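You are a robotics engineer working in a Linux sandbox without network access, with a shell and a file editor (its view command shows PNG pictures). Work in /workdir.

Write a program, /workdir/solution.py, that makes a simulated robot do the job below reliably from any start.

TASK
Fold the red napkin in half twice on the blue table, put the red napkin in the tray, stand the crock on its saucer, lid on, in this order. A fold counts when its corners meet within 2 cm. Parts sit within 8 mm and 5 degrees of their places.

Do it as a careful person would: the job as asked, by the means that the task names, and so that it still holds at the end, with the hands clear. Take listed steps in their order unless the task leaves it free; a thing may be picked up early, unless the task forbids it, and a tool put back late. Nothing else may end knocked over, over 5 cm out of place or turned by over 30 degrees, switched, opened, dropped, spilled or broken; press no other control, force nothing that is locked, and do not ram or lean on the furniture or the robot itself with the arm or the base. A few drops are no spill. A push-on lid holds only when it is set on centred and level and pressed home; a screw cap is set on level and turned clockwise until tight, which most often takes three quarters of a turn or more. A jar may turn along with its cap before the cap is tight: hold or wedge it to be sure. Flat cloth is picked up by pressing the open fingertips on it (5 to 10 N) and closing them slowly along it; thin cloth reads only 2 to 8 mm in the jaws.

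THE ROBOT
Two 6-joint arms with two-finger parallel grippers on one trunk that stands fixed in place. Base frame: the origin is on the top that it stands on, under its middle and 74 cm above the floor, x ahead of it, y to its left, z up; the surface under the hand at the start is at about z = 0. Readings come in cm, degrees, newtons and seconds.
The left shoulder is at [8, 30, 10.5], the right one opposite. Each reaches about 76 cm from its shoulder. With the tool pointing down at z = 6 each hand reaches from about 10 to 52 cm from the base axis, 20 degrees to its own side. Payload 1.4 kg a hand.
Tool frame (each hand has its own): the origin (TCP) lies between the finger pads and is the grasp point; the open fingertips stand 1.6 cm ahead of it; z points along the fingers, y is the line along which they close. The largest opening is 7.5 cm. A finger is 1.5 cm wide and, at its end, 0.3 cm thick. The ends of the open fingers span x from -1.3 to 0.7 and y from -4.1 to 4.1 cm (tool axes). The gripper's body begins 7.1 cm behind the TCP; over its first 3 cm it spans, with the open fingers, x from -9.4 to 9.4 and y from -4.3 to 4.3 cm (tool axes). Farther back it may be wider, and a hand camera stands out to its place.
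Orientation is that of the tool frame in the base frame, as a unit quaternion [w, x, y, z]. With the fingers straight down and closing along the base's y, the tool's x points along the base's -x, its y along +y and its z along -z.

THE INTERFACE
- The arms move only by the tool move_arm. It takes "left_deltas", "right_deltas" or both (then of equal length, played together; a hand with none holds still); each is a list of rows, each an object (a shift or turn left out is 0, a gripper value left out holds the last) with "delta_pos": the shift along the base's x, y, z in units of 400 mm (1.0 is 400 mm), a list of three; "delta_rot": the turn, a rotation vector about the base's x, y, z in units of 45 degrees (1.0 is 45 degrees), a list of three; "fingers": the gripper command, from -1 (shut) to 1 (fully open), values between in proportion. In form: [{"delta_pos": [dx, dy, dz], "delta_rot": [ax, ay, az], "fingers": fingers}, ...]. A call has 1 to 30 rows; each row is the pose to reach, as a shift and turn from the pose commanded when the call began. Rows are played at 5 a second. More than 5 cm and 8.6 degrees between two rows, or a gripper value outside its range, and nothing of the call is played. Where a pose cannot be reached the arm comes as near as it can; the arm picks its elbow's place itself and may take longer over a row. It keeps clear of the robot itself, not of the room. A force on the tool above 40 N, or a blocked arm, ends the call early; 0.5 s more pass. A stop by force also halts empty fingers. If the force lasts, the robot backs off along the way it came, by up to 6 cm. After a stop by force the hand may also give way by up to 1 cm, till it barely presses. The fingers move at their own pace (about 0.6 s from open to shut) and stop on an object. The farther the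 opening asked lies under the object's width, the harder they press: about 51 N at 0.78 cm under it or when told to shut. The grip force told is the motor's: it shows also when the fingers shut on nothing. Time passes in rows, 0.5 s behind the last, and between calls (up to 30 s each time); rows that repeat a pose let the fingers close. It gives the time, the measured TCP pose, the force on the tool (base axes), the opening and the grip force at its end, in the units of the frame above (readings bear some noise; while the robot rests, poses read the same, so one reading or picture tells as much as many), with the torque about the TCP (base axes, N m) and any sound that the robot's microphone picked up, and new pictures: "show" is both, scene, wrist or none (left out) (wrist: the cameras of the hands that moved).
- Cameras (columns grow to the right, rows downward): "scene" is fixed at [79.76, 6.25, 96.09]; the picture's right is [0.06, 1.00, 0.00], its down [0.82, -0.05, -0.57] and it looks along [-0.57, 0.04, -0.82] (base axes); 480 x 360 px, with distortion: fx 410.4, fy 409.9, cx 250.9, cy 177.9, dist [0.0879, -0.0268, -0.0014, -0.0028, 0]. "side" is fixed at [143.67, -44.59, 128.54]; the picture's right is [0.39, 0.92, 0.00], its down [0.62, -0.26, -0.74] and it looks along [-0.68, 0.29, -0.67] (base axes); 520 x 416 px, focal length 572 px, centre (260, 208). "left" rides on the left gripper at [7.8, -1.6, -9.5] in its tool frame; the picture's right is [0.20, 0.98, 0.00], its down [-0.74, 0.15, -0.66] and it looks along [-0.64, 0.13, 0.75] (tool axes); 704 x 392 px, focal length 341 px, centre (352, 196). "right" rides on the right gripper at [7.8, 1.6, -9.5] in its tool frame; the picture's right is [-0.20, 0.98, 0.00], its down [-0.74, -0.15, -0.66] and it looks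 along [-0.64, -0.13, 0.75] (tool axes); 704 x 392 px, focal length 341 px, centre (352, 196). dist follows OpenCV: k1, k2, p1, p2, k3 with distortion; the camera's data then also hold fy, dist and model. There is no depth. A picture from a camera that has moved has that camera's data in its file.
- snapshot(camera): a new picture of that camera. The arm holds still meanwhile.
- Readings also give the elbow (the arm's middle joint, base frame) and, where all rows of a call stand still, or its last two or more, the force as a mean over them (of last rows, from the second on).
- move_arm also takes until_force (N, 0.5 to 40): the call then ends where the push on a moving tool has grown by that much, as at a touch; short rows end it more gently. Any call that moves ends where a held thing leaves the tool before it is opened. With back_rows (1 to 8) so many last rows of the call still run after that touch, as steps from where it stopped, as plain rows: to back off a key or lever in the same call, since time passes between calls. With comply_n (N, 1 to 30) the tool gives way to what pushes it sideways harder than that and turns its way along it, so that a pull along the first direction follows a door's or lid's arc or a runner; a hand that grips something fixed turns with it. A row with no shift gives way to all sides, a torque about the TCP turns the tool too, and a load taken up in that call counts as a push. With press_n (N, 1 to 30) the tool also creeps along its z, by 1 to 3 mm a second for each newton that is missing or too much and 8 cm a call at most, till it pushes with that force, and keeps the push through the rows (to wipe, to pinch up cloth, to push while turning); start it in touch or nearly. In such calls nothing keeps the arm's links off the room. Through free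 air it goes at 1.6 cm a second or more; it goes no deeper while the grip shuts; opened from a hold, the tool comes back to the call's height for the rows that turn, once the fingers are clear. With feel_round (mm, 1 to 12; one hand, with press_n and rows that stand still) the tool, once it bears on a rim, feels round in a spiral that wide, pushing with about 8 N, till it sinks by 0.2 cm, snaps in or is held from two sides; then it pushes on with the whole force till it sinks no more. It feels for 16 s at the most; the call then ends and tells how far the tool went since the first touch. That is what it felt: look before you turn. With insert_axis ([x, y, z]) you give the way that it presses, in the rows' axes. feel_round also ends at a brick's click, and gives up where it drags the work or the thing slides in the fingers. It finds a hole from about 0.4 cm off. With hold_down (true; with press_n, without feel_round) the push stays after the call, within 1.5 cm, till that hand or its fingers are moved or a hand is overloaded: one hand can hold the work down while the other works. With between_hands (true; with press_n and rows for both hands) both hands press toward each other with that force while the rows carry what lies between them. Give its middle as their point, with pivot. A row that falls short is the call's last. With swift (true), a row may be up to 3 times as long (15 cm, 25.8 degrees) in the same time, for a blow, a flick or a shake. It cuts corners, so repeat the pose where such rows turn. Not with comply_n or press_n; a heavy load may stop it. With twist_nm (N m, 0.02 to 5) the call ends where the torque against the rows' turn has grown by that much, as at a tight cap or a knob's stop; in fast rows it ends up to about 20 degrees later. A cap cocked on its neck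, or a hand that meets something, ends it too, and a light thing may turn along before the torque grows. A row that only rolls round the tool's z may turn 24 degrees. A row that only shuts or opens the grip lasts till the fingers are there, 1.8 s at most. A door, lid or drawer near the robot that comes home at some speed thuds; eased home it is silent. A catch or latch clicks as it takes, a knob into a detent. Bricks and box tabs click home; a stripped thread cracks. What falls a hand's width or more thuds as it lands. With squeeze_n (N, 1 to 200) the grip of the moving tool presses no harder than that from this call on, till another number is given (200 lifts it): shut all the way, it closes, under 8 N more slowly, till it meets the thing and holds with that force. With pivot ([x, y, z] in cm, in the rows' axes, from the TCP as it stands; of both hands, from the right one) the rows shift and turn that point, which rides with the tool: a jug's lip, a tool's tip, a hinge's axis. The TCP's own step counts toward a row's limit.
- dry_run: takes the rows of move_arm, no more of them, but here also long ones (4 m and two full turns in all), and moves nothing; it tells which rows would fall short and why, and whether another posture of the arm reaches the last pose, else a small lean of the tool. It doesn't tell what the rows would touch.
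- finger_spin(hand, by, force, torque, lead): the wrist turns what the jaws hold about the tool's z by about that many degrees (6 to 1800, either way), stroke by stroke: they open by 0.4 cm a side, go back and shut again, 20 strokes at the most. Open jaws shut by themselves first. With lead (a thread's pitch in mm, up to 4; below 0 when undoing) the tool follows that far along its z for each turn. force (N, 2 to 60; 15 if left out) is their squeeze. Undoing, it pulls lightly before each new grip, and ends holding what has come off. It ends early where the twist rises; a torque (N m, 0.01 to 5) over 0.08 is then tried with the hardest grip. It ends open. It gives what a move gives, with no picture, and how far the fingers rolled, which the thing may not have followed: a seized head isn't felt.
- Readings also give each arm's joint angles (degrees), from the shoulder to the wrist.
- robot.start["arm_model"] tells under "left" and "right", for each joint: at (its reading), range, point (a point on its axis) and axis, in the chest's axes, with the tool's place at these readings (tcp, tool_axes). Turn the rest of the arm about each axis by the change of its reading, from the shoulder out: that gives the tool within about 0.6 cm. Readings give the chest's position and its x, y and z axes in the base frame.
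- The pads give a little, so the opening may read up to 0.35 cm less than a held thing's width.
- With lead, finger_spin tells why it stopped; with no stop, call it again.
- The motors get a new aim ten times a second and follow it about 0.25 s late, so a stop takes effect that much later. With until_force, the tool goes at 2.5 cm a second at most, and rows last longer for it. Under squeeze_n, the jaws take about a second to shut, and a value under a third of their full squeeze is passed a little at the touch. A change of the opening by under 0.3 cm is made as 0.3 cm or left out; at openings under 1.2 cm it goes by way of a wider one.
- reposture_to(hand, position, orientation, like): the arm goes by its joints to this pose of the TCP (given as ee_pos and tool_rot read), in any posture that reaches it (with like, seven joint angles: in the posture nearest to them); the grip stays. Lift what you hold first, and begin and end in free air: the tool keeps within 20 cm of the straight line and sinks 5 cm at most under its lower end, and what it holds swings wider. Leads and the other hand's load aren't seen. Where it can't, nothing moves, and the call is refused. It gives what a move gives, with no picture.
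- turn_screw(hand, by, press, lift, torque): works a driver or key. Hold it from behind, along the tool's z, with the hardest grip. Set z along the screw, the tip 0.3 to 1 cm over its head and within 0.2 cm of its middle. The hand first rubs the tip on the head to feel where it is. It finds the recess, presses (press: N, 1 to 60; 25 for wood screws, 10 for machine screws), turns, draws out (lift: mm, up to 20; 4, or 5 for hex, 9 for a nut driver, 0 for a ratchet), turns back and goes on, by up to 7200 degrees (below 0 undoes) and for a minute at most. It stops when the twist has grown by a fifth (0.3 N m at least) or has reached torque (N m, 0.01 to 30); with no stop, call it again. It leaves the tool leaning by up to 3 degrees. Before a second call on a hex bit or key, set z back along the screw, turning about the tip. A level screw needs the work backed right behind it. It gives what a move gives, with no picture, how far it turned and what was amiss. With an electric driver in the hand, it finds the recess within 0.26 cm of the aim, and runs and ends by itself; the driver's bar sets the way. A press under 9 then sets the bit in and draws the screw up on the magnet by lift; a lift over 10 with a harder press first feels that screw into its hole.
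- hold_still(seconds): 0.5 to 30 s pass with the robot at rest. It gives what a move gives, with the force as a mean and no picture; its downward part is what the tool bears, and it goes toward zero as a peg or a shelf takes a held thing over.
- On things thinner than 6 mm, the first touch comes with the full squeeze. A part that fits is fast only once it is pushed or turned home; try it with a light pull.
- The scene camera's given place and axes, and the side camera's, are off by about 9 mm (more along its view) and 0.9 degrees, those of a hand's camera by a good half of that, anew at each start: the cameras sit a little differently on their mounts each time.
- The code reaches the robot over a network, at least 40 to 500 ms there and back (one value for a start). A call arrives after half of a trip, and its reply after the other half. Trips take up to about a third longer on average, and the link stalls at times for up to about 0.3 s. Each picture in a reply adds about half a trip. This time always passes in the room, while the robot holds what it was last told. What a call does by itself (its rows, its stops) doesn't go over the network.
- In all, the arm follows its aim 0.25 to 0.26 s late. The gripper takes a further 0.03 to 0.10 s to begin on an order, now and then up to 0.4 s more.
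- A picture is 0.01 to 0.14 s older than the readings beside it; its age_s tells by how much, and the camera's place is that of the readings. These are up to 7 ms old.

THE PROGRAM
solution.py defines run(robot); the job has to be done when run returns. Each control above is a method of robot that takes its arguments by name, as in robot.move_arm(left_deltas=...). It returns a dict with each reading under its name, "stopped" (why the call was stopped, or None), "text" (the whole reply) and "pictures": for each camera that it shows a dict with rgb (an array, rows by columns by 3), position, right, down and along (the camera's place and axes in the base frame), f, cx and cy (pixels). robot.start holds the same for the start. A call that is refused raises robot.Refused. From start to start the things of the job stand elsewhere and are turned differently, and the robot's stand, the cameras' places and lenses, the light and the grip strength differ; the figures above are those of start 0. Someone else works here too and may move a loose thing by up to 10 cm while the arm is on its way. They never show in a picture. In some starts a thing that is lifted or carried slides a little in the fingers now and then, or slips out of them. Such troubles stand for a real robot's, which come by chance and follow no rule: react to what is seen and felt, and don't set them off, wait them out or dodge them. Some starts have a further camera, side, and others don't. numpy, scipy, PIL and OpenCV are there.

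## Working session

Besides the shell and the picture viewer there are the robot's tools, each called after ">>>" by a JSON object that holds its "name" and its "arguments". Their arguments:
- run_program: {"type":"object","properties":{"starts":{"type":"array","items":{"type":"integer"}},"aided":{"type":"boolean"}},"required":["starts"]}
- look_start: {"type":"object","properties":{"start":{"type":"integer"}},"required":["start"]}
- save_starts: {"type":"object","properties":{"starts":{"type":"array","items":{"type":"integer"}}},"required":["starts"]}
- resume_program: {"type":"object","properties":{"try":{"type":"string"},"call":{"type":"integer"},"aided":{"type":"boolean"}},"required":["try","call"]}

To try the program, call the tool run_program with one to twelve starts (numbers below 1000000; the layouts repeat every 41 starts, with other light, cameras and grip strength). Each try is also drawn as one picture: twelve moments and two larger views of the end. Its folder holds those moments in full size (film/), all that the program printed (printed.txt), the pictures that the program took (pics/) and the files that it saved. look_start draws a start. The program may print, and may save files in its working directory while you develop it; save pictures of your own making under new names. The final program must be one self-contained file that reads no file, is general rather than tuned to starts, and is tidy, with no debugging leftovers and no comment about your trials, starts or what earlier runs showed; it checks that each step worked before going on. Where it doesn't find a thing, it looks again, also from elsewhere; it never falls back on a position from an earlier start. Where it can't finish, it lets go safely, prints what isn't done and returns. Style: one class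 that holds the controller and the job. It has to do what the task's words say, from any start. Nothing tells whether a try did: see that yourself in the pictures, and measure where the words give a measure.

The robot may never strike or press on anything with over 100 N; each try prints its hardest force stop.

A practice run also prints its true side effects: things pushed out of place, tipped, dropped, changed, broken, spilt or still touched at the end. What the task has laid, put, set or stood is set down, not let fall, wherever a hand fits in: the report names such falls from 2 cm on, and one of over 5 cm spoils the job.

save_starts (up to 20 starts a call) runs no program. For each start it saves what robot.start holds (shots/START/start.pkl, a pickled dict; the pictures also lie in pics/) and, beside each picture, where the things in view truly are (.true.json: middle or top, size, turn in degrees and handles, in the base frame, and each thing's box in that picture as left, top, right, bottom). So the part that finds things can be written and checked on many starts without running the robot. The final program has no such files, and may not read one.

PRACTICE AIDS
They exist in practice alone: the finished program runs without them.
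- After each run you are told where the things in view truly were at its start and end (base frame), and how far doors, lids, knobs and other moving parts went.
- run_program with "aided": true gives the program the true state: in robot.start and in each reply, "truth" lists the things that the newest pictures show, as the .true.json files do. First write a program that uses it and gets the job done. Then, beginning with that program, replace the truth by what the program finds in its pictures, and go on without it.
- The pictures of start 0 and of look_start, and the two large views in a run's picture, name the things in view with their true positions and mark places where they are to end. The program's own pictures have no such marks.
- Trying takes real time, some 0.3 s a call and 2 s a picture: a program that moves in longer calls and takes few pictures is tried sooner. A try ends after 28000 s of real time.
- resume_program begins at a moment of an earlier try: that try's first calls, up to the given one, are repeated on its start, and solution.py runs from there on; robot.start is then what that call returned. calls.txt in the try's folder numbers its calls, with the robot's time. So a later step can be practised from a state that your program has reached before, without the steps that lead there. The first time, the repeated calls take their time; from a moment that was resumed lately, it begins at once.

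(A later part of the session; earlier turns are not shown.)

```bash
cd /workdir; cat dev/p7_crock.py; cat tmp/mock.py; cat tmp/mockall.sh
```

```text
    # ------------------------------------------------------------ the crockery

    def locate(self, name, hand):
        """Measure from close by where a rigid thing stands, looking for it if it has left its place; the picture that shows it."""
        used, views = [], []
        for _ in range(6):
            place = self.places[name]
            used.append(self.lookout(hand, outline(name, place)[::4], 0.0, used))
            views += self.visit({hand: used[-1]}, 0.0)
            found = measure(views[-1:], name, place)
            if found is not None and np.linalg.norm(found[:2] - place[:2]) < 1.5:
                self.places[name] = found
                return views[-1]
            if found is None:
                views.append(self.look("scene"))
                found = self.spotted(views, name)
            if found is not None:
                self.places[name] = found
            elif len(used) == 3:
                self.search(name)
        raise Unfinished(f"the {name} is not to be seen")

    def grasp(self, name, hand, side, lean, yaw, place):
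        """The tool's pose on the crock's rim or the lid's knob, when its foot is at a place."""
        aside, height, depth = GRASPS[name][:3]
        R = tool(heading(place[:2] - BASE[hand]) + yaw, lean)
        # The fingers widen to one side, and the crock's round wall centres itself on them.
        wider = abs(aside) / 5 * (0.82 - lean / 40) * unit(R[:, 0] * (1, 1, 0))
        return place + height * UP + side * aside * R[:, 1] - depth * R[:, 2] + wider, R

    def way_over(self, name, hand, start, goal):
        """A way round the arm's base from above one place to above another, just high enough to pass the other things."""
        polar = [(np.linalg.norm(p[:2] - BASE[hand]), heading(p[:2] - BASE[hand])) for p in (start, goal)]
        count = 2 + int(np.linalg.norm(goal[:2] - start[:2]) / 2.5)
        way = np.array([vec(*BASE[hand], 0) + r * turn(UP, a)[:, 0] for r, a in np.linspace(*polar, count)])
        for other in STUFF:
            if other != name:
                top = self.places[other][2] + SIZES[other][1] if other in SIZES else TRAY[1]
                passing = distance_to(other, self.places[other], way[:, :2]) < SIZES[name][0] + 3.5
                way[:, 2] = np.maximum(way[:, 2], top * passing)
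        return way + 1.8 * UP

    def plan_move(self, name, start, goal):
        """Hand, side of the rim, lean and first and last yaw with which a thing gets to a goal upright; or None."""
        others = [[*self.places[n][:2], self.places[n][2] + z, r] for n, z, r in (("crock", 2, 6.5), ("lid", 0, 4.5))
                  if n != name and np.linalg.norm(self.places[n][:2] - start[:2]) > 3]

        def fits(yaw, place):
            balls = self.exactly(hand, *self.grasp(name, hand, side, lean, yaw, place), margin=2.5)
            return balls is not None and gap(balls, rested) > APART and (not others or gap(balls[6:-1], np.array(others)) > 0.3)
        for hand in sorted(HANDS, key=lambda h: max(np.linalg.norm(p[:2] - BASE[h]) for p in (start, goal))):
            rested, way = body(OTHER[hand], REST[OTHER[hand]]), self.way_over(name, hand, start, goal)
            for lean in (0, 5, 10, 15, 20, 25, 30, 35, 40, 45, -10, -20):
                options = []
                for side in (1, -1):
                    first, last = ([yaw for yaw in range(-100, 101, 20) if all(fits(yaw, p + z * UP) for z in (-1, 4))]
                                   for p in (start, goal))
                    options += [(abs(a - b) + abs(a) + abs(b), side, a, b) for a in first for b in last]
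                for _, side, a, b in sorted(options)[:40]:
                    if all(map(fits, np.linspace(a, b, len(way)), way)):
                        return hand, side, lean, a, b
        return None

    def move(self, name, goal, base=None):
        """Take the crock or the lid and set its foot down at a goal, perhaps on a base; False if it was missed or lost."""
        plan = self.plan_move(name, self.places[name], goal)
        if plan is None:
            raise Unfinished(f"the {name} cannot be reached")
        hand, side, lean, first, last = plan
        opening, thinnest = GRASPS[name][3:]
        pose = lambda place, yaw=first: self.grasp(name, hand, side, lean, yaw, place)
        held = lambda: self.holds(hand) and self.width(hand) > thinnest
        start, placed = self.places[name], False
        self.swing({OTHER[hand]: REST[OTHER[hand]], hand: self.command(hand, *self.within_reach(hand, *pose(start + 9 * UP)))},
                   {hand: opening})
        self.glide({hand: [pose(start + 4.2 * UP)]}, step=2.5)
        self.settle({hand: pose(start + 4.2 * UP)}, tries=2)
        seen = measure([self.look(hand)], name, start)
        if not self.watch(self.look("scene")) and (seen is None or np.linalg.norm(seen - start) < 1.5):
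            start = start if seen is None else seen
            self.settle({hand: pose(start + 4.2 * UP)})
            if self.nudge({hand: -4.2 * UP}, step=1.0):
                self.settle({hand: pose(start)}, tries=2)
                self.hold({hand: 0}, 2)
        if held():
            way = self.way_over(name, hand, start, goal)
            self.glide({hand: [pose(way[0])]}, step=1.5)
            self.settle({hand: pose(way[0])}, within=0.4, tries=2)
            sag = (self.true(hand, self.aimed(hand))[0][2] - self.pose(hand)[0][2]) * UP
            poses = [pose(p + sag, yaw) for p, yaw in zip(way, np.linspace(first, last, len(way)))]
            if held() and self.glide({hand: poses[1:]}, step=2.2) and held():
                if base and self.watch(self.look("scene"), [base]):
                    goal = vec(*self.places[base][:2], goal[2])
                    self.glide({hand: [pose(vec(*goal[:2], way[-1][2]) + sag, last)]}, step=2.2)
                self.set_down(name, hand, lambda place: pose(place, last), goal, way[-1][2])
                self.places[name], placed = np.array(goal), True
        self.hold({hand: opening})
        self.nudge({hand: 4 * UP})
        p, R = self.pose(hand)
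        self.glide({hand: [self.within_reach(hand, p + 5 * UP, R)]})
        return placed

    def set_down(self, name, hand, pose, goal, height):
        """From above the goal: see how the thing sits in the fingers, centre it and lower it till it stands."""
        over = goal + 1.6 * UP
        self.nudge({hand: (over[2] - height) * UP}, step=1.0)
        self.settle({hand: pose(over)})
        seen = measure([self.look(hand)], name, over + self.pose(hand)[0] - pose(over)[0])
        if seen is not None and (1.2 if name == "crock" else 0) < np.linalg.norm(seen - over) < 2.5:
            self.settle({hand: (self.pose(hand)[0] + (over - seen) * (1, 1, 0), pose(over)[1])}, within=0.1)
        self.nudge({hand: -2.5 * UP}, step=0.4, rest=1)

    def nearer_hand(self, name):
        return min(HANDS, key=lambda h: np.linalg.norm(self.places[name][:2] - BASE[h]))

    def stack(self, name, base, rise):
        """Set one thing centred on another, its foot so much higher."""
        for _ in range(6):
            if np.linalg.norm((self.places[name] - self.places[base])[:2]) > 5:
                self.locate(base, self.nearer_hand(base))
                self.locate(name, self.nearer_hand(name))
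            goal = self.places[base] + rise * UP
            if self.plan_move(name, self.places[name], goal) is None:
                reach = lambda xy: np.linalg.norm(xy - BASE[self.nearer_hand(base)], axis=2)
                self.park(name, lambda xy: np.abs(reach(xy) - 38), goal)
                self.locate(name, self.nearer_hand(name))
            placed = self.move(name, goal, base)
            view = self.locate(name, self.nearer_hand(name))
            under = measure([view], base, self.places[base]) if base == "saucer" else None
            if under is not None and np.linalg.norm(under - self.places[base]) < 2:
                self.places[base] = under
            if placed and np.linalg.norm((self.places[name] - self.places[base])[:2]) < 0.5:
                return
        raise Unfinished(f"the {name} is not centred on the {base}")

    def park(self, name, cost, goal=None):
        """Stand the crock or the lid at a free place of little cost, from which it gets on to a goal if one is given."""
        xy, room = self.room([n for n in STUFF if n != name])
        cost = cost(xy) + 0.3 * np.linalg.norm(xy - self.places[name][:2], axis=2) + 6 * np.maximum(SIZES[name][0] + 3 - room, 0)
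        free = [vec(*p, 0) for p in xy.reshape(-1, 2)[np.argsort(cost.ravel())[:3000:40]]]
        for _ in range(4):
            self.locate(name, self.nearer_hand(name))
            place = next((p for p in free if self.plan_move(name, self.places[name], p)
                          and (goal is None or self.plan_move(name, p, goal))), None)
            if place is None or self.move(name, place):
                return

    def make_way(self, name):
        """Stand the crock or the lid clear of the napkin and of where that is to be laid out."""
        def cost(xy):
            beside = np.abs((xy - self.middle[:2]) @ self.axes[:2, :2]).max(2) - SIDE / 2 - 3
            apart = np.linalg.norm(xy - self.places["napkin"][:2], axis=2) - 11
            return 6 * np.maximum(SIZES[name][0] + 3 - np.minimum(beside, apart), 0)
        self.park(name, cost)
"""Kinematic dry run of the whole job on the layouts' true places."""
exec(open('/workdir/tmp/rep.py').read())
import traceback, time
def fake_places(j,s):
    T=things(s)
    for n in RIMS: j.places[n]=vec(*T[NAMES[n]]['centre'][:2],0)
    j.places['tray']=vec(*T['tray']['centre'][:2],T['tray']['yaw'],-0.5)
    j.places['napkin']=vec(*T['red napkin']['centre'][:2],0)
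    t=([v for k,v in T.items() if 'table' in k]+[dict(top=[T['tray']['centre'][0]-18.5,T['tray']['centre'][1]-35],yaw=90)])[0]; xy=plane(MAP_ORIGIN,MAP_STEP,MAP_SHAPE,0)[...,:2]
    c=t.get('centre') or t.get('top'); loc=np.abs((xy-c[:2])@turn(UP,t['yaw'])[:2,:2]); j.top=((loc[...,0]<69.5)&(loc[...,1]<37)).astype(np.uint8); j.inside=depth_map(j.top)
class MockRobot:
    class Refused(Exception): pass
    def __init__(s):
        st=pickle.load(open('/workdir/shots/0/start.pkl','rb')); s.start={k:v for k,v in st.items() if k!='pictures'}; s.st=dict(s.start); s.notes=[]; s.stage=''; s.t=0; s.thick=0.2
    def reposture_to(s,**kw): return s.st
    def move_arm(s,swift=False,**kw):
        st=dict(s.st,stopped=None,text=''); n=0; tracks={}
        for h in HANDS:
            p0,R0=vec(*s.st[h+'_ee_pos']),from_quat(s.st[h+'_tool_rot']); rows=kw.get(h+'_deltas'); tracks[h]=[joints(h,p0,R0)]
            if not rows: continue
            pp,RR=p0,R0; n=len(rows); tracks[h]=[]
            for r in rows:
                p=p0+40*vec(*r['delta_pos']); R=Rotation.from_rotvec(45*vec(*r['delta_rot']),degrees=True).as_matrix()@R0
                k=3 if swift else 1
                if np.linalg.norm(p-pp)>5*k or np.linalg.norm(rotvec(R@RR.T))>8.6*k: s.notes.append((s.stage,'ROW',h,np.linalg.norm(p-pp).round(1),np.linalg.norm(rotvec(R@RR.T)).round(1)))
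                assert -1<=r['fingers']<=1
                pp,RR=p,R; q=joints(h,p,R); tracks[h].append(q)
                if slack(q)<-1: s.notes.append((s.stage,'limit',h,np.round(q).tolist()))
                if gap(body(h,q)[7:],np.vstack([body(h,q)[:2],[*BASE[h],4,5]]))<-0.3 or gap(body(h,q)[2:],POLE)<3: s.notes.append((s.stage,'self',h))
            st[h+'_ee_pos']=p.tolist(); st[h+'_tool_rot']=to_quat(R); w=(r['fingers']+1)*3.75
            st[h+'_width']=w if w>0 else (s.st[h+'_width'] if s.st[h+'_width']<0.1 or s.st[h+'_width']==s.thick else (s.thick if p[2]<3.5 or s.thick>0.41 and p[2]<12 else 0))
        g=min(gap(body('left',tracks['left'][min(i,len(tracks['left'])-1)]),body('right',tracks['right'][min(i,len(tracks['right'])-1)])) for i in range(n))
        if g<3: s.notes.append((s.stage,'gap',round(g,1)))
        if g<3 and os.environ.get('V'):
            for i in range(n):
                q=[tracks[h][min(i,len(tracks[h])-1)] for h in HANDS]; a,b=body('left',q[0]),body('right',q[1]); D=np.linalg.norm(a[:,None,:3]-b[None,:,:3],axis=2)-a[:,None,3]-b[None,:,3]
                if D.min()==g: print(s.stage,i,n,round(g,1),np.unravel_index(D.argmin(),D.shape),a[-1,:3].round(),b[-1,:3].round(),np.round(q[0]),np.round(q[1]))
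        s.t+=0.2*n+0.9; s.st=st; return st
def poly(P):
    P=np.array(P)[:,:2]; pts=plane(P.mean(0)-40,CELL,(CELLS,CELLS),0)[...,:2]; m=np.zeros((CELLS,CELLS),np.uint8)
    cv2.fillPoly(m,[np.round((P-pts[0,0])/CELL).astype(np.int32)[:,::-1]],1); return shape_of(pts,m,m*1.0)
class Mock(Job):
    def look(s,name): return None
    def command(s,hand,p,R):
        try: return super().command(hand,p,R)
        except Unfinished:
            raise Unfinished(f"reach {hand} {p} r {np.linalg.norm(p[:2]-BASE[hand]):.0f} az {heading(p[:2]-BASE[hand]):.0f} y {R[:,1]} z {R[:,2]}")
    def survey(s): s.swing(REST)
    def locate(s,name,hand):
        s.visit({hand:s.lookout(hand,outline(name,s.places[name])[::4],0.0)},0.0); return s.places[name]
    def rect(s,c,a,b,R=None):
        R=s.axes if R is None else R
        return [c+R@vec(u*a/2,v*b/2,0) for u,v in ((1,1),(-1,1),(-1,-1),(1,-1))]
    def map_napkin(s,hands,guess,matters=None,sharp=0):
        hand=min(hands,key=lambda h: np.linalg.norm(guess.mean(0)[:2]-BASE[h])); s.visit({hand:s.lookout(hand,guess,0.0)},0.0)
        F=s.far; k=s.script.pop(0)
        if k=='half' and s.robot.stage=='map_napkin' and sharp==0: raise Unfinished('NOT FLAT')
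        if k=='half' and guess[0,2]>0.9: k='quarter' if guess[0,2]<1.5 else 'tray'
        if k=='heap':
            if np.linalg.norm(s.places['napkin'][:2]-BASE[s.near])>57: s.script.insert(0,'heap'); P=ring(s.places['napkin'],8); s.places['napkin']=s.middle; return poly(P)
            return poly(ring(s.places['napkin'],8)*1+np.random.default_rng(0).normal(0,.3,(48,3)))
        if k=='drag': return poly([s.at(-4,-20,0,F),s.at(6,0,0,F),s.at(1,10,0,F),s.at(-8,0,0,F)])
        if k=='tri': return poly([s.at(-13,-18,0,F),s.at(8,0,0,F),s.at(-13,18,0,F)])
        if k=='near': return poly(s.rect(s.at(-1,0,0,F),24,31))
        if k=='messy': return poly(s.rect(s.at(-1,0,0,F),28,31))
        if k=='skew': return poly(s.rect(s.at(1,0,0,F),28,28))
        if k=='flat': return poly(s.rect(s.middle,31.2,31.2))
        if k=='half': return poly(s.rect(guess.mean(0),15.4,31))
        if k=='quarter': return poly(s.rect(guess.mean(0),15.4,15.4))
        if k=='tray': return poly(s.rect(vec(*s.places['tray'][:2],0),15.4,15.4,turn(UP,s.places['tray'][2])))
    def stretch(s,middle,turns,span):
        span=36 if s.script[0]=='tri' else 29
        s.carry({h:[(middle+s.axes[:,1]*side*(span+2)/2,turns[h])] for h,side in zip(HANDS,(1,-1))}); return span
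    def watch(s,*a): return []
    def second_fold(s,box,shifts):
        r=super().second_fold(box,shifts); s.robot.notes.append(('f2',r[0].round().astype(int).tolist(),r[1][0]+'WRONG'*(r[3][0]==3)) if r[0].any() or len(shifts)==1 else ('',)); return r
    def tray_grip(s,box,shifts):
        r=super().tray_grip(box,shifts); s.robot.notes.append(('T',r[0].round().astype(int).tolist(),r[1][0],round(s.trail(r[1],box+r[0])[0],1),round(r[4][0]),round(r[4][-1]))); s.drag=(box+r[0],r[3],r[4]); return r
    def align(s,box,hems,height): return s.folded(box,height)[1]
    def check(s,*a): pass
    def move(s,name,goal,base=None):
        s.robot.thick={'crock':0.45,'lid':2.2}[name]; s.robot.notes.append((name,s.plan_move(name,s.places[name],goal)))
        r=super().move(name,goal,base); s.robot.thick=0.2; return r
    def both(s,grip):
        r=super().both(grip)
        if r is None: s.robot.notes.append((s.robot.stage,'NOGRIP'))
        return r
    def leeway(s,poses):
        try: return super().leeway(poses)
        except Unfinished: raise Unfinished('leeway '+' '.join(f"{h} {p} x {R[:,0]} z {R[:,2]}" for h,p,R in poses if s.posture(h,p,R) is None))
    def smooth(s,ks):
        s.n=0; super().smooth(ks)
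        if s.n<len(ks): s.robot.notes.append(('NOSTROKE',np.round(ks[0][0]).tolist(),len(ks)-s.n))
    def stroke(s,grips): s.n+=len(grips); super().stroke(grips)
    def let_go(s,hands,opening=4.0):
        if opening==3.0: s.robot.notes.append((s.robot.stage[:6]+str(len(hands)),'lean',[round(math.degrees(math.acos(min(1,-s.pose(h)[1][2,2])))) for h in hands]))
        super().let_go(hands,opening)
def staged(name):
    inner=getattr(Mock,name)
    def call(s,*a,**k):
        old,s.robot.stage=s.robot.stage,name
        r=inner(s,*a,**k); s.robot.stage=old; return r
    setattr(Mock,name,call)
for n in ('spread','open_out','draw_out','lay_out','fold_once','fold_again','square_up','to_tray','stack','make_way','map_napkin','locate','lift_heap','take','take_side','smooth','carry_over'): staged(n)
hems=lambda *a: np.zeros(4)
drift=lambda *a:(1,np.zeros(2))
measure=lambda views,name,place: np.array(place)
if __name__=='__main__':
  for s in map(int,sys.argv[1:]):
    r=MockRobot(); j=Mock(r); t0=time.time()
    try: fake_places(j,s)
    except Exception as e: print(s,'no shot'); continue
    j.KIND=os.environ.get('KIND','edge'); j.script=['heap','drag','tri','near','near','messy','flat',]+['half']*19; err=''; room=0
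    try:
        j.prepare()
        sq=np.array([j.at(u,v,0,'left')[:2] for u in np.linspace(-15.6,15.6,17) for v in np.linspace(-15.6,15.6,17)]); room=j.clearance(sq).min()
        j.start_places=dict(j.places); j.fold_and_store(); j.stack('crock','saucer',WELL); j.stack('lid','crock',SEAT); j.swing(REST)
    except Unfinished as e: err='UNFINISHED '+r.stage+' '+str(e)+' '+' < '.join(f.name for f in traceback.extract_tb(e.__traceback__)[::-1] if f.name!='call')
    if hasattr(j,'drag'): pickle.dump((j.drag,j.start_places,j.inside),open(f'/workdir/tmp/drag{s}.pkl','wb'))
    notes=[]
    for n in r.notes:
        if n[:2] not in [m[:2] for m in notes]: notes.append(n)
    print(s,j.middle[:2],round(heading(j.axes[:,0])),j.near[0],f'room {room:.1f} t {r.t:.0f} cpu {time.time()-t0:.0f}',err,' '.join(' '.join(map(str,n)).replace("'",'')+';' for n in notes),flush=True)
cd /workdir; (python3 tmp/mock.py $(seq 0 2 38) > tmp/ma.txt 2>&1 & sleep 1; python3 tmp/mock.py $(seq 1 2 39) > tmp/mb.txt 2>&1; wait); sort -n tmp/ma.txt tmp/mb.txt | sed 's/ lean / /g; s/  */ /g; s/, /,/g; s/crock ([^;]*;//g; s/lid ([^;]*;//g; s/spread2 [^;]*;//; s/ ; / /g' | cut -c1-250
```

```bash
cd /workdir; cat dev/p1_geom.py | sed -n 1,60p; cat dev/dev_tail.py | sed -n 1,176p | cut -c1-200 | head -130; cat tmp/f3.py
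```

```text
import math
from collections import namedtuple

import cv2
import numpy as np
from scipy import ndimage, optimize, spatial
from scipy.spatial.transform import Rotation

HANDS = ("left", "right")
OTHER = {"left": "right", "right": "left"}
MIRROR = {"left": np.ones(6), "right": np.array([-1.0, 1, 1, 1, -1, -1])}
UP = np.array([0.0, 0.0, 1.0])
DOWN = np.diag([-1.0, 1.0, -1.0])
BASE = {"left": np.array([6.0, 30.0]), "right": np.array([6.0, -30.0])}
# Balls that cover the gripper, its camera and its fingers (tool frame: x, y, z, radius).
GRIPPER = np.array([[-4.4, 0, -16.6, 5.5], [-4.4, 0, -10, 5.5], [3, 0, -12, 3], [9, 0, -11.5, 3],
                    [-2, 0, -4.5, 4.5], [0, 0, 0, 1.6]])
APART = 5.5  # least gap between the two arms
POLE = np.array([[0, 0, z, 5.0] for z in range(0, 80, 8)])


def vec(*a):
    return np.array(a, float)


def unit(v):
    v = np.asarray(v, float)
    return v / max(np.linalg.norm(v), 1e-9)


def turn(axis, degrees):
    return Rotation.from_rotvec(unit(axis) * math.radians(degrees)).as_matrix()


def rotvec(R):
    return Rotation.from_matrix(R).as_rotvec(degrees=True)


def from_quat(q):
    return Rotation.from_quat([q[1], q[2], q[3], q[0]]).as_matrix()


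def to_quat(R):
    q = Rotation.from_matrix(R).as_quat()
    return [float(q[3]), float(q[0]), float(q[1]), float(q[2])]


def heading(v):
    return math.degrees(math.atan2(v[1], v[0]))


def toward(headings):
    return np.stack([np.cos(np.radians(headings)), np.sin(np.radians(headings))], -1)


def wrap(a, period=360.0):
    return (a + period / 2) % period - period / 2


def tool(yaw, lean=0.0):


import pickle, time, traceback, os
np.set_printoptions(precision=2, suppress=True, linewidth=200)
NAMES = {"saucer": "saucer", "lid": "crock lid", "crock": "soup crock", "tray": "tray", "napkin": "red napkin"}


class Spy:
    """Passes calls on to the robot and notes what comes back."""
    def __init__(self, robot, job):
        self._r, self._j, self.start, self.Refused = robot, job, robot.start, robot.Refused

    def __getattr__(self, name):
        def call(**kw):
            r = getattr(self._r, name)(**kw)
            self._j.note(name, kw, r)
            return r
        return call


def brief(x):
    if isinstance(x, np.ndarray):
        return str(np.round(x, 1).tolist()) if x.size < 10 else "..."
    if isinstance(x, dict) and "rgb" in x:
        return "view"
    if isinstance(x, dict):
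        return "{" + " ".join(f"{k[0]}:{brief(v)}" for k, v in x.items()) + "}"
    if isinstance(x, Shape):
        return f"shape{x.area:.0f}"
    if isinstance(x, (tuple, list)):
        return "(" + " ".join(brief(v) for v in x if not (isinstance(v, np.ndarray) and v.shape == (3, 3))) + ")"
    if isinstance(x, float):
        return f"{x:.2f}"
    return "" if callable(x) else str(x)


class Dev(Job):
    def __init__(self, robot):
        self.truth, self.calls, self.shots, self.t0, self.depth = {}, 0, 0, time.time(), 0
        self.logf = open("log.txt", "w")
        self.trace = open("trace.pkl", "wb")
        super().__init__(Spy(robot, self))
        self.calls = -1
        self.note("start", {}, robot.start)

    def note(self, name, kw, r):
        self.calls += 1
        for t in r.get("truth") or []:
            old = self.truth.get(t["name"])
            if old and t["name"] in ("saucer", "crock lid", "soup crock", "tray") and np.linalg.norm(np.subtract(old["centre"], t["centre"])) > 0.25:
                self.log("   moved", t["name"], old["centre"], t["centre"], "tilt", t["tilt"])
            self.truth[t["name"]] = t
        if name not in ("snapshot", "start"):
            extra = [l[:220] for l in r["text"].split("\n") if not l.startswith(("left_", "right_", "time", "chest", "left joints", "right joints", "stops so far"))]
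            if extra:
                self.log("   !", name, extra)
            if "left_ee_pos" in r:
                pickle.dump(("move", self.calls, {h: self.aimed(h) for h in HANDS}, {k: v for k, v in r.items() if k not in ("pictures", "text")}), self.trace)

    def log(self, *a):
        print(f"[{self.calls} {self.state['time']:.0f}s]" + " " * self.depth, *a, file=self.logf, flush=True)

    def view(self, name, picture):
        v = super().view(name, picture)
        pickle.dump(("view", self.calls, name, {k: x for k, x in picture.items() if k != "rgb"}, {k: x for k, x in self.state.items() if k not in ("pictures", "text")},
                     {k: x.copy() for k, x in self.errors.items()}, {k: None if x is None else np.array(x) for k, x in self.places.items()}, dict(self.truth)), self.trace)
        self.trace.flush()
        v["call"] = self.calls
        return v

    def say(self, h, tag=""):
        p, R = self.pose(h)
        self.log(tag, h, p, "lag", self.reading(h)[0] - self.aim[h][0], "F", self.state.get(h + "_mean force", self.state[h + "_force"]), "w", self.width(h))

    def nap(self, tag=""):
        t = self.truth.get("red napkin")
        if t:
            C = np.array(t["own_corners"])
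            d = lambda a, b: round(float(np.linalg.norm(C[a] - C[b])), 1)
            self.log("   nap", tag, t["own_corners"], t["lies_open"], t["top_z"], "sides", d(0, 1), d(2, 3), "|", d(1, 2), d(3, 0), "diag", d(0, 2), d(1, 3))
            return C

    def report_places(self):
        self.log("errors", self.errors["left"], self.errors["right"])
        if self.truth:
            self.log("place err", *[f"{n} {self.places[n][:2] - self.truth[NAMES[n]]['centre'][:2]}" for n in STUFF], "yaw", self.places["tray"][2])

    def survey(self):
        super().survey()
        self.report_places()

    def plan_zone(self):
        r = super().plan_zone()
        self.log("zone", self.middle, heading(self.axes[:, 0]), self.near, r)
        pickle.dump(("zone", self.calls, dict(middle=self.middle, axes=self.axes, near=self.near, far=self.far, inside=self.inside)), self.trace)
        return r

    def map_napkin(self, hands, guess, matters=None, **kw):
        shape = super().map_napkin(hands, guess, matters, **kw)
        box = corners(shape, self.axes[:, 0])
        self.log(f"map area {shape.area:.0f}", "box", brief(box), "sides", sides(box), "blunt", blunt(shape, box), f"ragged {ragged(shape.rim, box):.2f}")
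        self.nap()
        pickle.dump(("shape", self.calls, tuple(shape), self.truth.get("red napkin")), self.trace)
        return shape

    def pinch(self, grips, opening, *a, **kw):
        spots = super().pinch(grips, opening, *a, **kw)
        for h in grips:
            R = grips[h][1]
            self.log("pinch", h, brief(grips[h][0]), "at", spots[h], "op", opening, "y", brief(R[:, 1]), "z", brief(R[:, 2]), "w", self.width(h), offs(self, h))
        return spots

    def let_go(self, hands, *a):
        self.log("let_go", {h: brief(self.tip(h)) for h in hands}); self.nap("held")
        return super().let_go(hands, *a)

    def locate(self, name, hand):
        view = super().locate(name, hand); p = self.places[name]
        t = self.truth.get(NAMES[name])
        self.log("locate", name, hand, p, *(["err", p[:2] - t["centre"][:2], "foot", t["foot_top_z"], "tilt", t["tilt"]] if t else []))
        return view

    def watch(self, *a):
        moved = super().watch(*a)
        if moved:
            self.log("WATCH", {n: self.places[n] for n in moved})
        return moved

    def set_down(self, name, hand, *a):
        self.look(hand)
exec(open('/workdir/tmp/rep.py').read())
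np.set_printoptions(precision=1)
for d in sorted(glob.glob('runs/'+sys.argv[1])):
    T=trace(d[5:]); ev=[t for t in T if t[0]=='ev']
    for i,e in enumerate(ev):
        if e[2]=='note' and e[3]['what']=='unstroked' and ev[i-1][3]['stage']=='doubled':
            m=[x for x in ev[i:] if x[2]=='misfit']
            if not m: continue
            m=m[0][3]; ids=m['ids']; box=m['box']; F=corner_axes(box,0); A=m['C'][ids[0],:2]; loc=lambda p:F@(p[:2]-A)
            print(d[-4:],'A before',loc(ev[i-1][3]['C'][ids[0]]),'unstroked',loc(e[3]['C'][ids[0]]),'BCD',*[loc(c) for c in m['C'][ids[1:]]],'box',*[loc(b) for b in box],'top',None if m['found'] is None else loc(m['found'][0]))
```

```bash
cd /workdir; sed -n 130,176p dev/dev_tail.py | cut -c1-220; cat tmp/rep.py; cat tmp/lg.sh; cat dev/build.sh
```

```text
        self.look(hand)
        super().set_down(name, hand, *a)
        self.say(hand, "down")
        t = self.truth.get(NAMES[name])
        if t:
            self.log("down", t["centre"], t["foot_top_z"], t["tilt"])


def traced(name):
    inner = getattr(Dev, name)

    def call(self, *a, **kw):
        self.log(">", name, *map(brief, a))
        self.depth += 1
        try:
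            r = inner(self, *a, **kw)
        except Unfinished as e:
            self.log("X", name, e)
            raise
        finally:
            self.depth -= 1
        if r is not None:
            self.log("<", name, brief(r))
        return r
    setattr(Dev, name, call)


for _n in ("spread", "open_out", "draw_out", "lay_out", "take_side", "shove", "smooth", "fold_once", "square_up", "fold_again", "to_tray", "put_down", "stack", "move", "make_way", "lay", "park"):
    if hasattr(Dev, _n):
        traced(_n)


def offs(j, h):
    if "red napkin" not in j.truth:
        return ""
    d = np.linalg.norm(np.array(j.truth["red napkin"]["own_corners"]) - j.tip(h), axis=1)
    return f"corner {d.argmin()} at {d.min():.1f}"


def run(robot):
    job = Dev(robot)
    try:
        experiment(job)
    except Exception:
        job.log(traceback.format_exc())
        print("EXC")
    job.log("real", round(time.time() - job.t0))
import json,glob,pickle,sys,os
open('/workdir/tmp/all.py','w').write(''.join(open(_f).read() for _f in sorted(glob.glob('/workdir/dev/p[0-9]*.py')))); exec(compile(open('/workdir/tmp/all.py').read(),'/workdir/tmp/all.py','exec'))
np.set_printoptions(precision=2,suppress=True,linewidth=200)
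NAMES = {"saucer": "saucer", "lid": "crock lid", "crock": "soup crock", "tray": "tray", "napkin": "red napkin"}
def things(s):
    T={}
    for f in glob.glob(f'/workdir/shots/{s}/pics/*.true.json') or glob.glob(f'/workdir/shots/{s%41}/pics/*.true.json'):
        for t in json.load(open(f))['things']: T[t['name']]=t
    return T
class FakeRobot:
    def __init__(s,start): s.start=start
def trace(run):
    out=[]
    with open(f'/workdir/runs/{run}/trace.pkl','rb') as f:
        while True:
            try: out.append(pickle.load(f))
            except Exception: return out
def replay(run,calls=None,fresh=False):
    """job, views as they were (or with zero errors when fresh)"""
    tr=[t for t in trace(run) if t[0]=='view']; j=Job(FakeRobot(tr[0][4])); V=[]
    files={n:iter(sorted(glob.glob(f'/workdir/runs/{run}/pics/*_{n}.png'),key=lambda f:int(f.split('/')[-1].split('_')[0]))[-sum(t[2]==n for t in tr):]) for n in ('left','right','scene','side')}
    for _,call,name,pic,state,errors,places,truth in tr:
        f=next(files[name])
        if calls is not None and call not in calls: continue
        j.state=state
        if not fresh: j.errors=errors; j.places=places
        v=j.view(name,dict(pic,rgb=cv2.imread(f)[...,::-1].copy())); v['call']=call; v['truth']=truth; v['places']=places; V.append(v)
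    return j,V
def montage(ims,cols,scale=1,out='/workdir/tmp/m.png'):
    ims=[cv2.resize(i,None,fx=scale,fy=scale,interpolation=cv2.INTER_AREA if scale<1 else cv2.INTER_CUBIC) for i in ims]
    H=max(i.shape[0] for i in ims);W=max(i.shape[1] for i in ims); M=np.zeros((-(-len(ims)//cols)*H,cols*W,3),np.uint8)
    for k,i in enumerate(ims): M[k//cols*H:k//cols*H+i.shape[0],k%cols*W:k%cols*W+i.shape[1]]=i if i.ndim==3 else i[...,None]
    cv2.imwrite(out,M[...,::-1])
#!/bin/bash
# lg.sh RUNGLOB : compact log
for d in runs/$1; do echo "== $d"; grep -v "nap \|let_go\|errors\|place err\| P \| < \|> lay_out\|> open_out" $d/log.txt | sed 's/ y \[.*\] w / w /; s/ at \[.*\] op/ op/; s/  */ /g; s/map area/A/; s/\([0-9]\.[0-9]\)[0-9]/\1/g' | cut -c1-${W:-175} | sed -n "${2:-1,60}p"; done
#!/bin/bash
# build.sh [experiment file]: without an argument the final program
cd /workdir/dev
if [ -z "$1" ]; then cat p[0-9]*.py main.py > ../solution.py; else cat p[0-9]*.py dev_tail.py res.py xh.py "$1" > ../solution.py; fi
python3 -m py_compile ../solution.py && date
cd /tmp && python3 -c "import sys; sys.path.insert(0,'/workdir'); import solution; print('import ok')"
```

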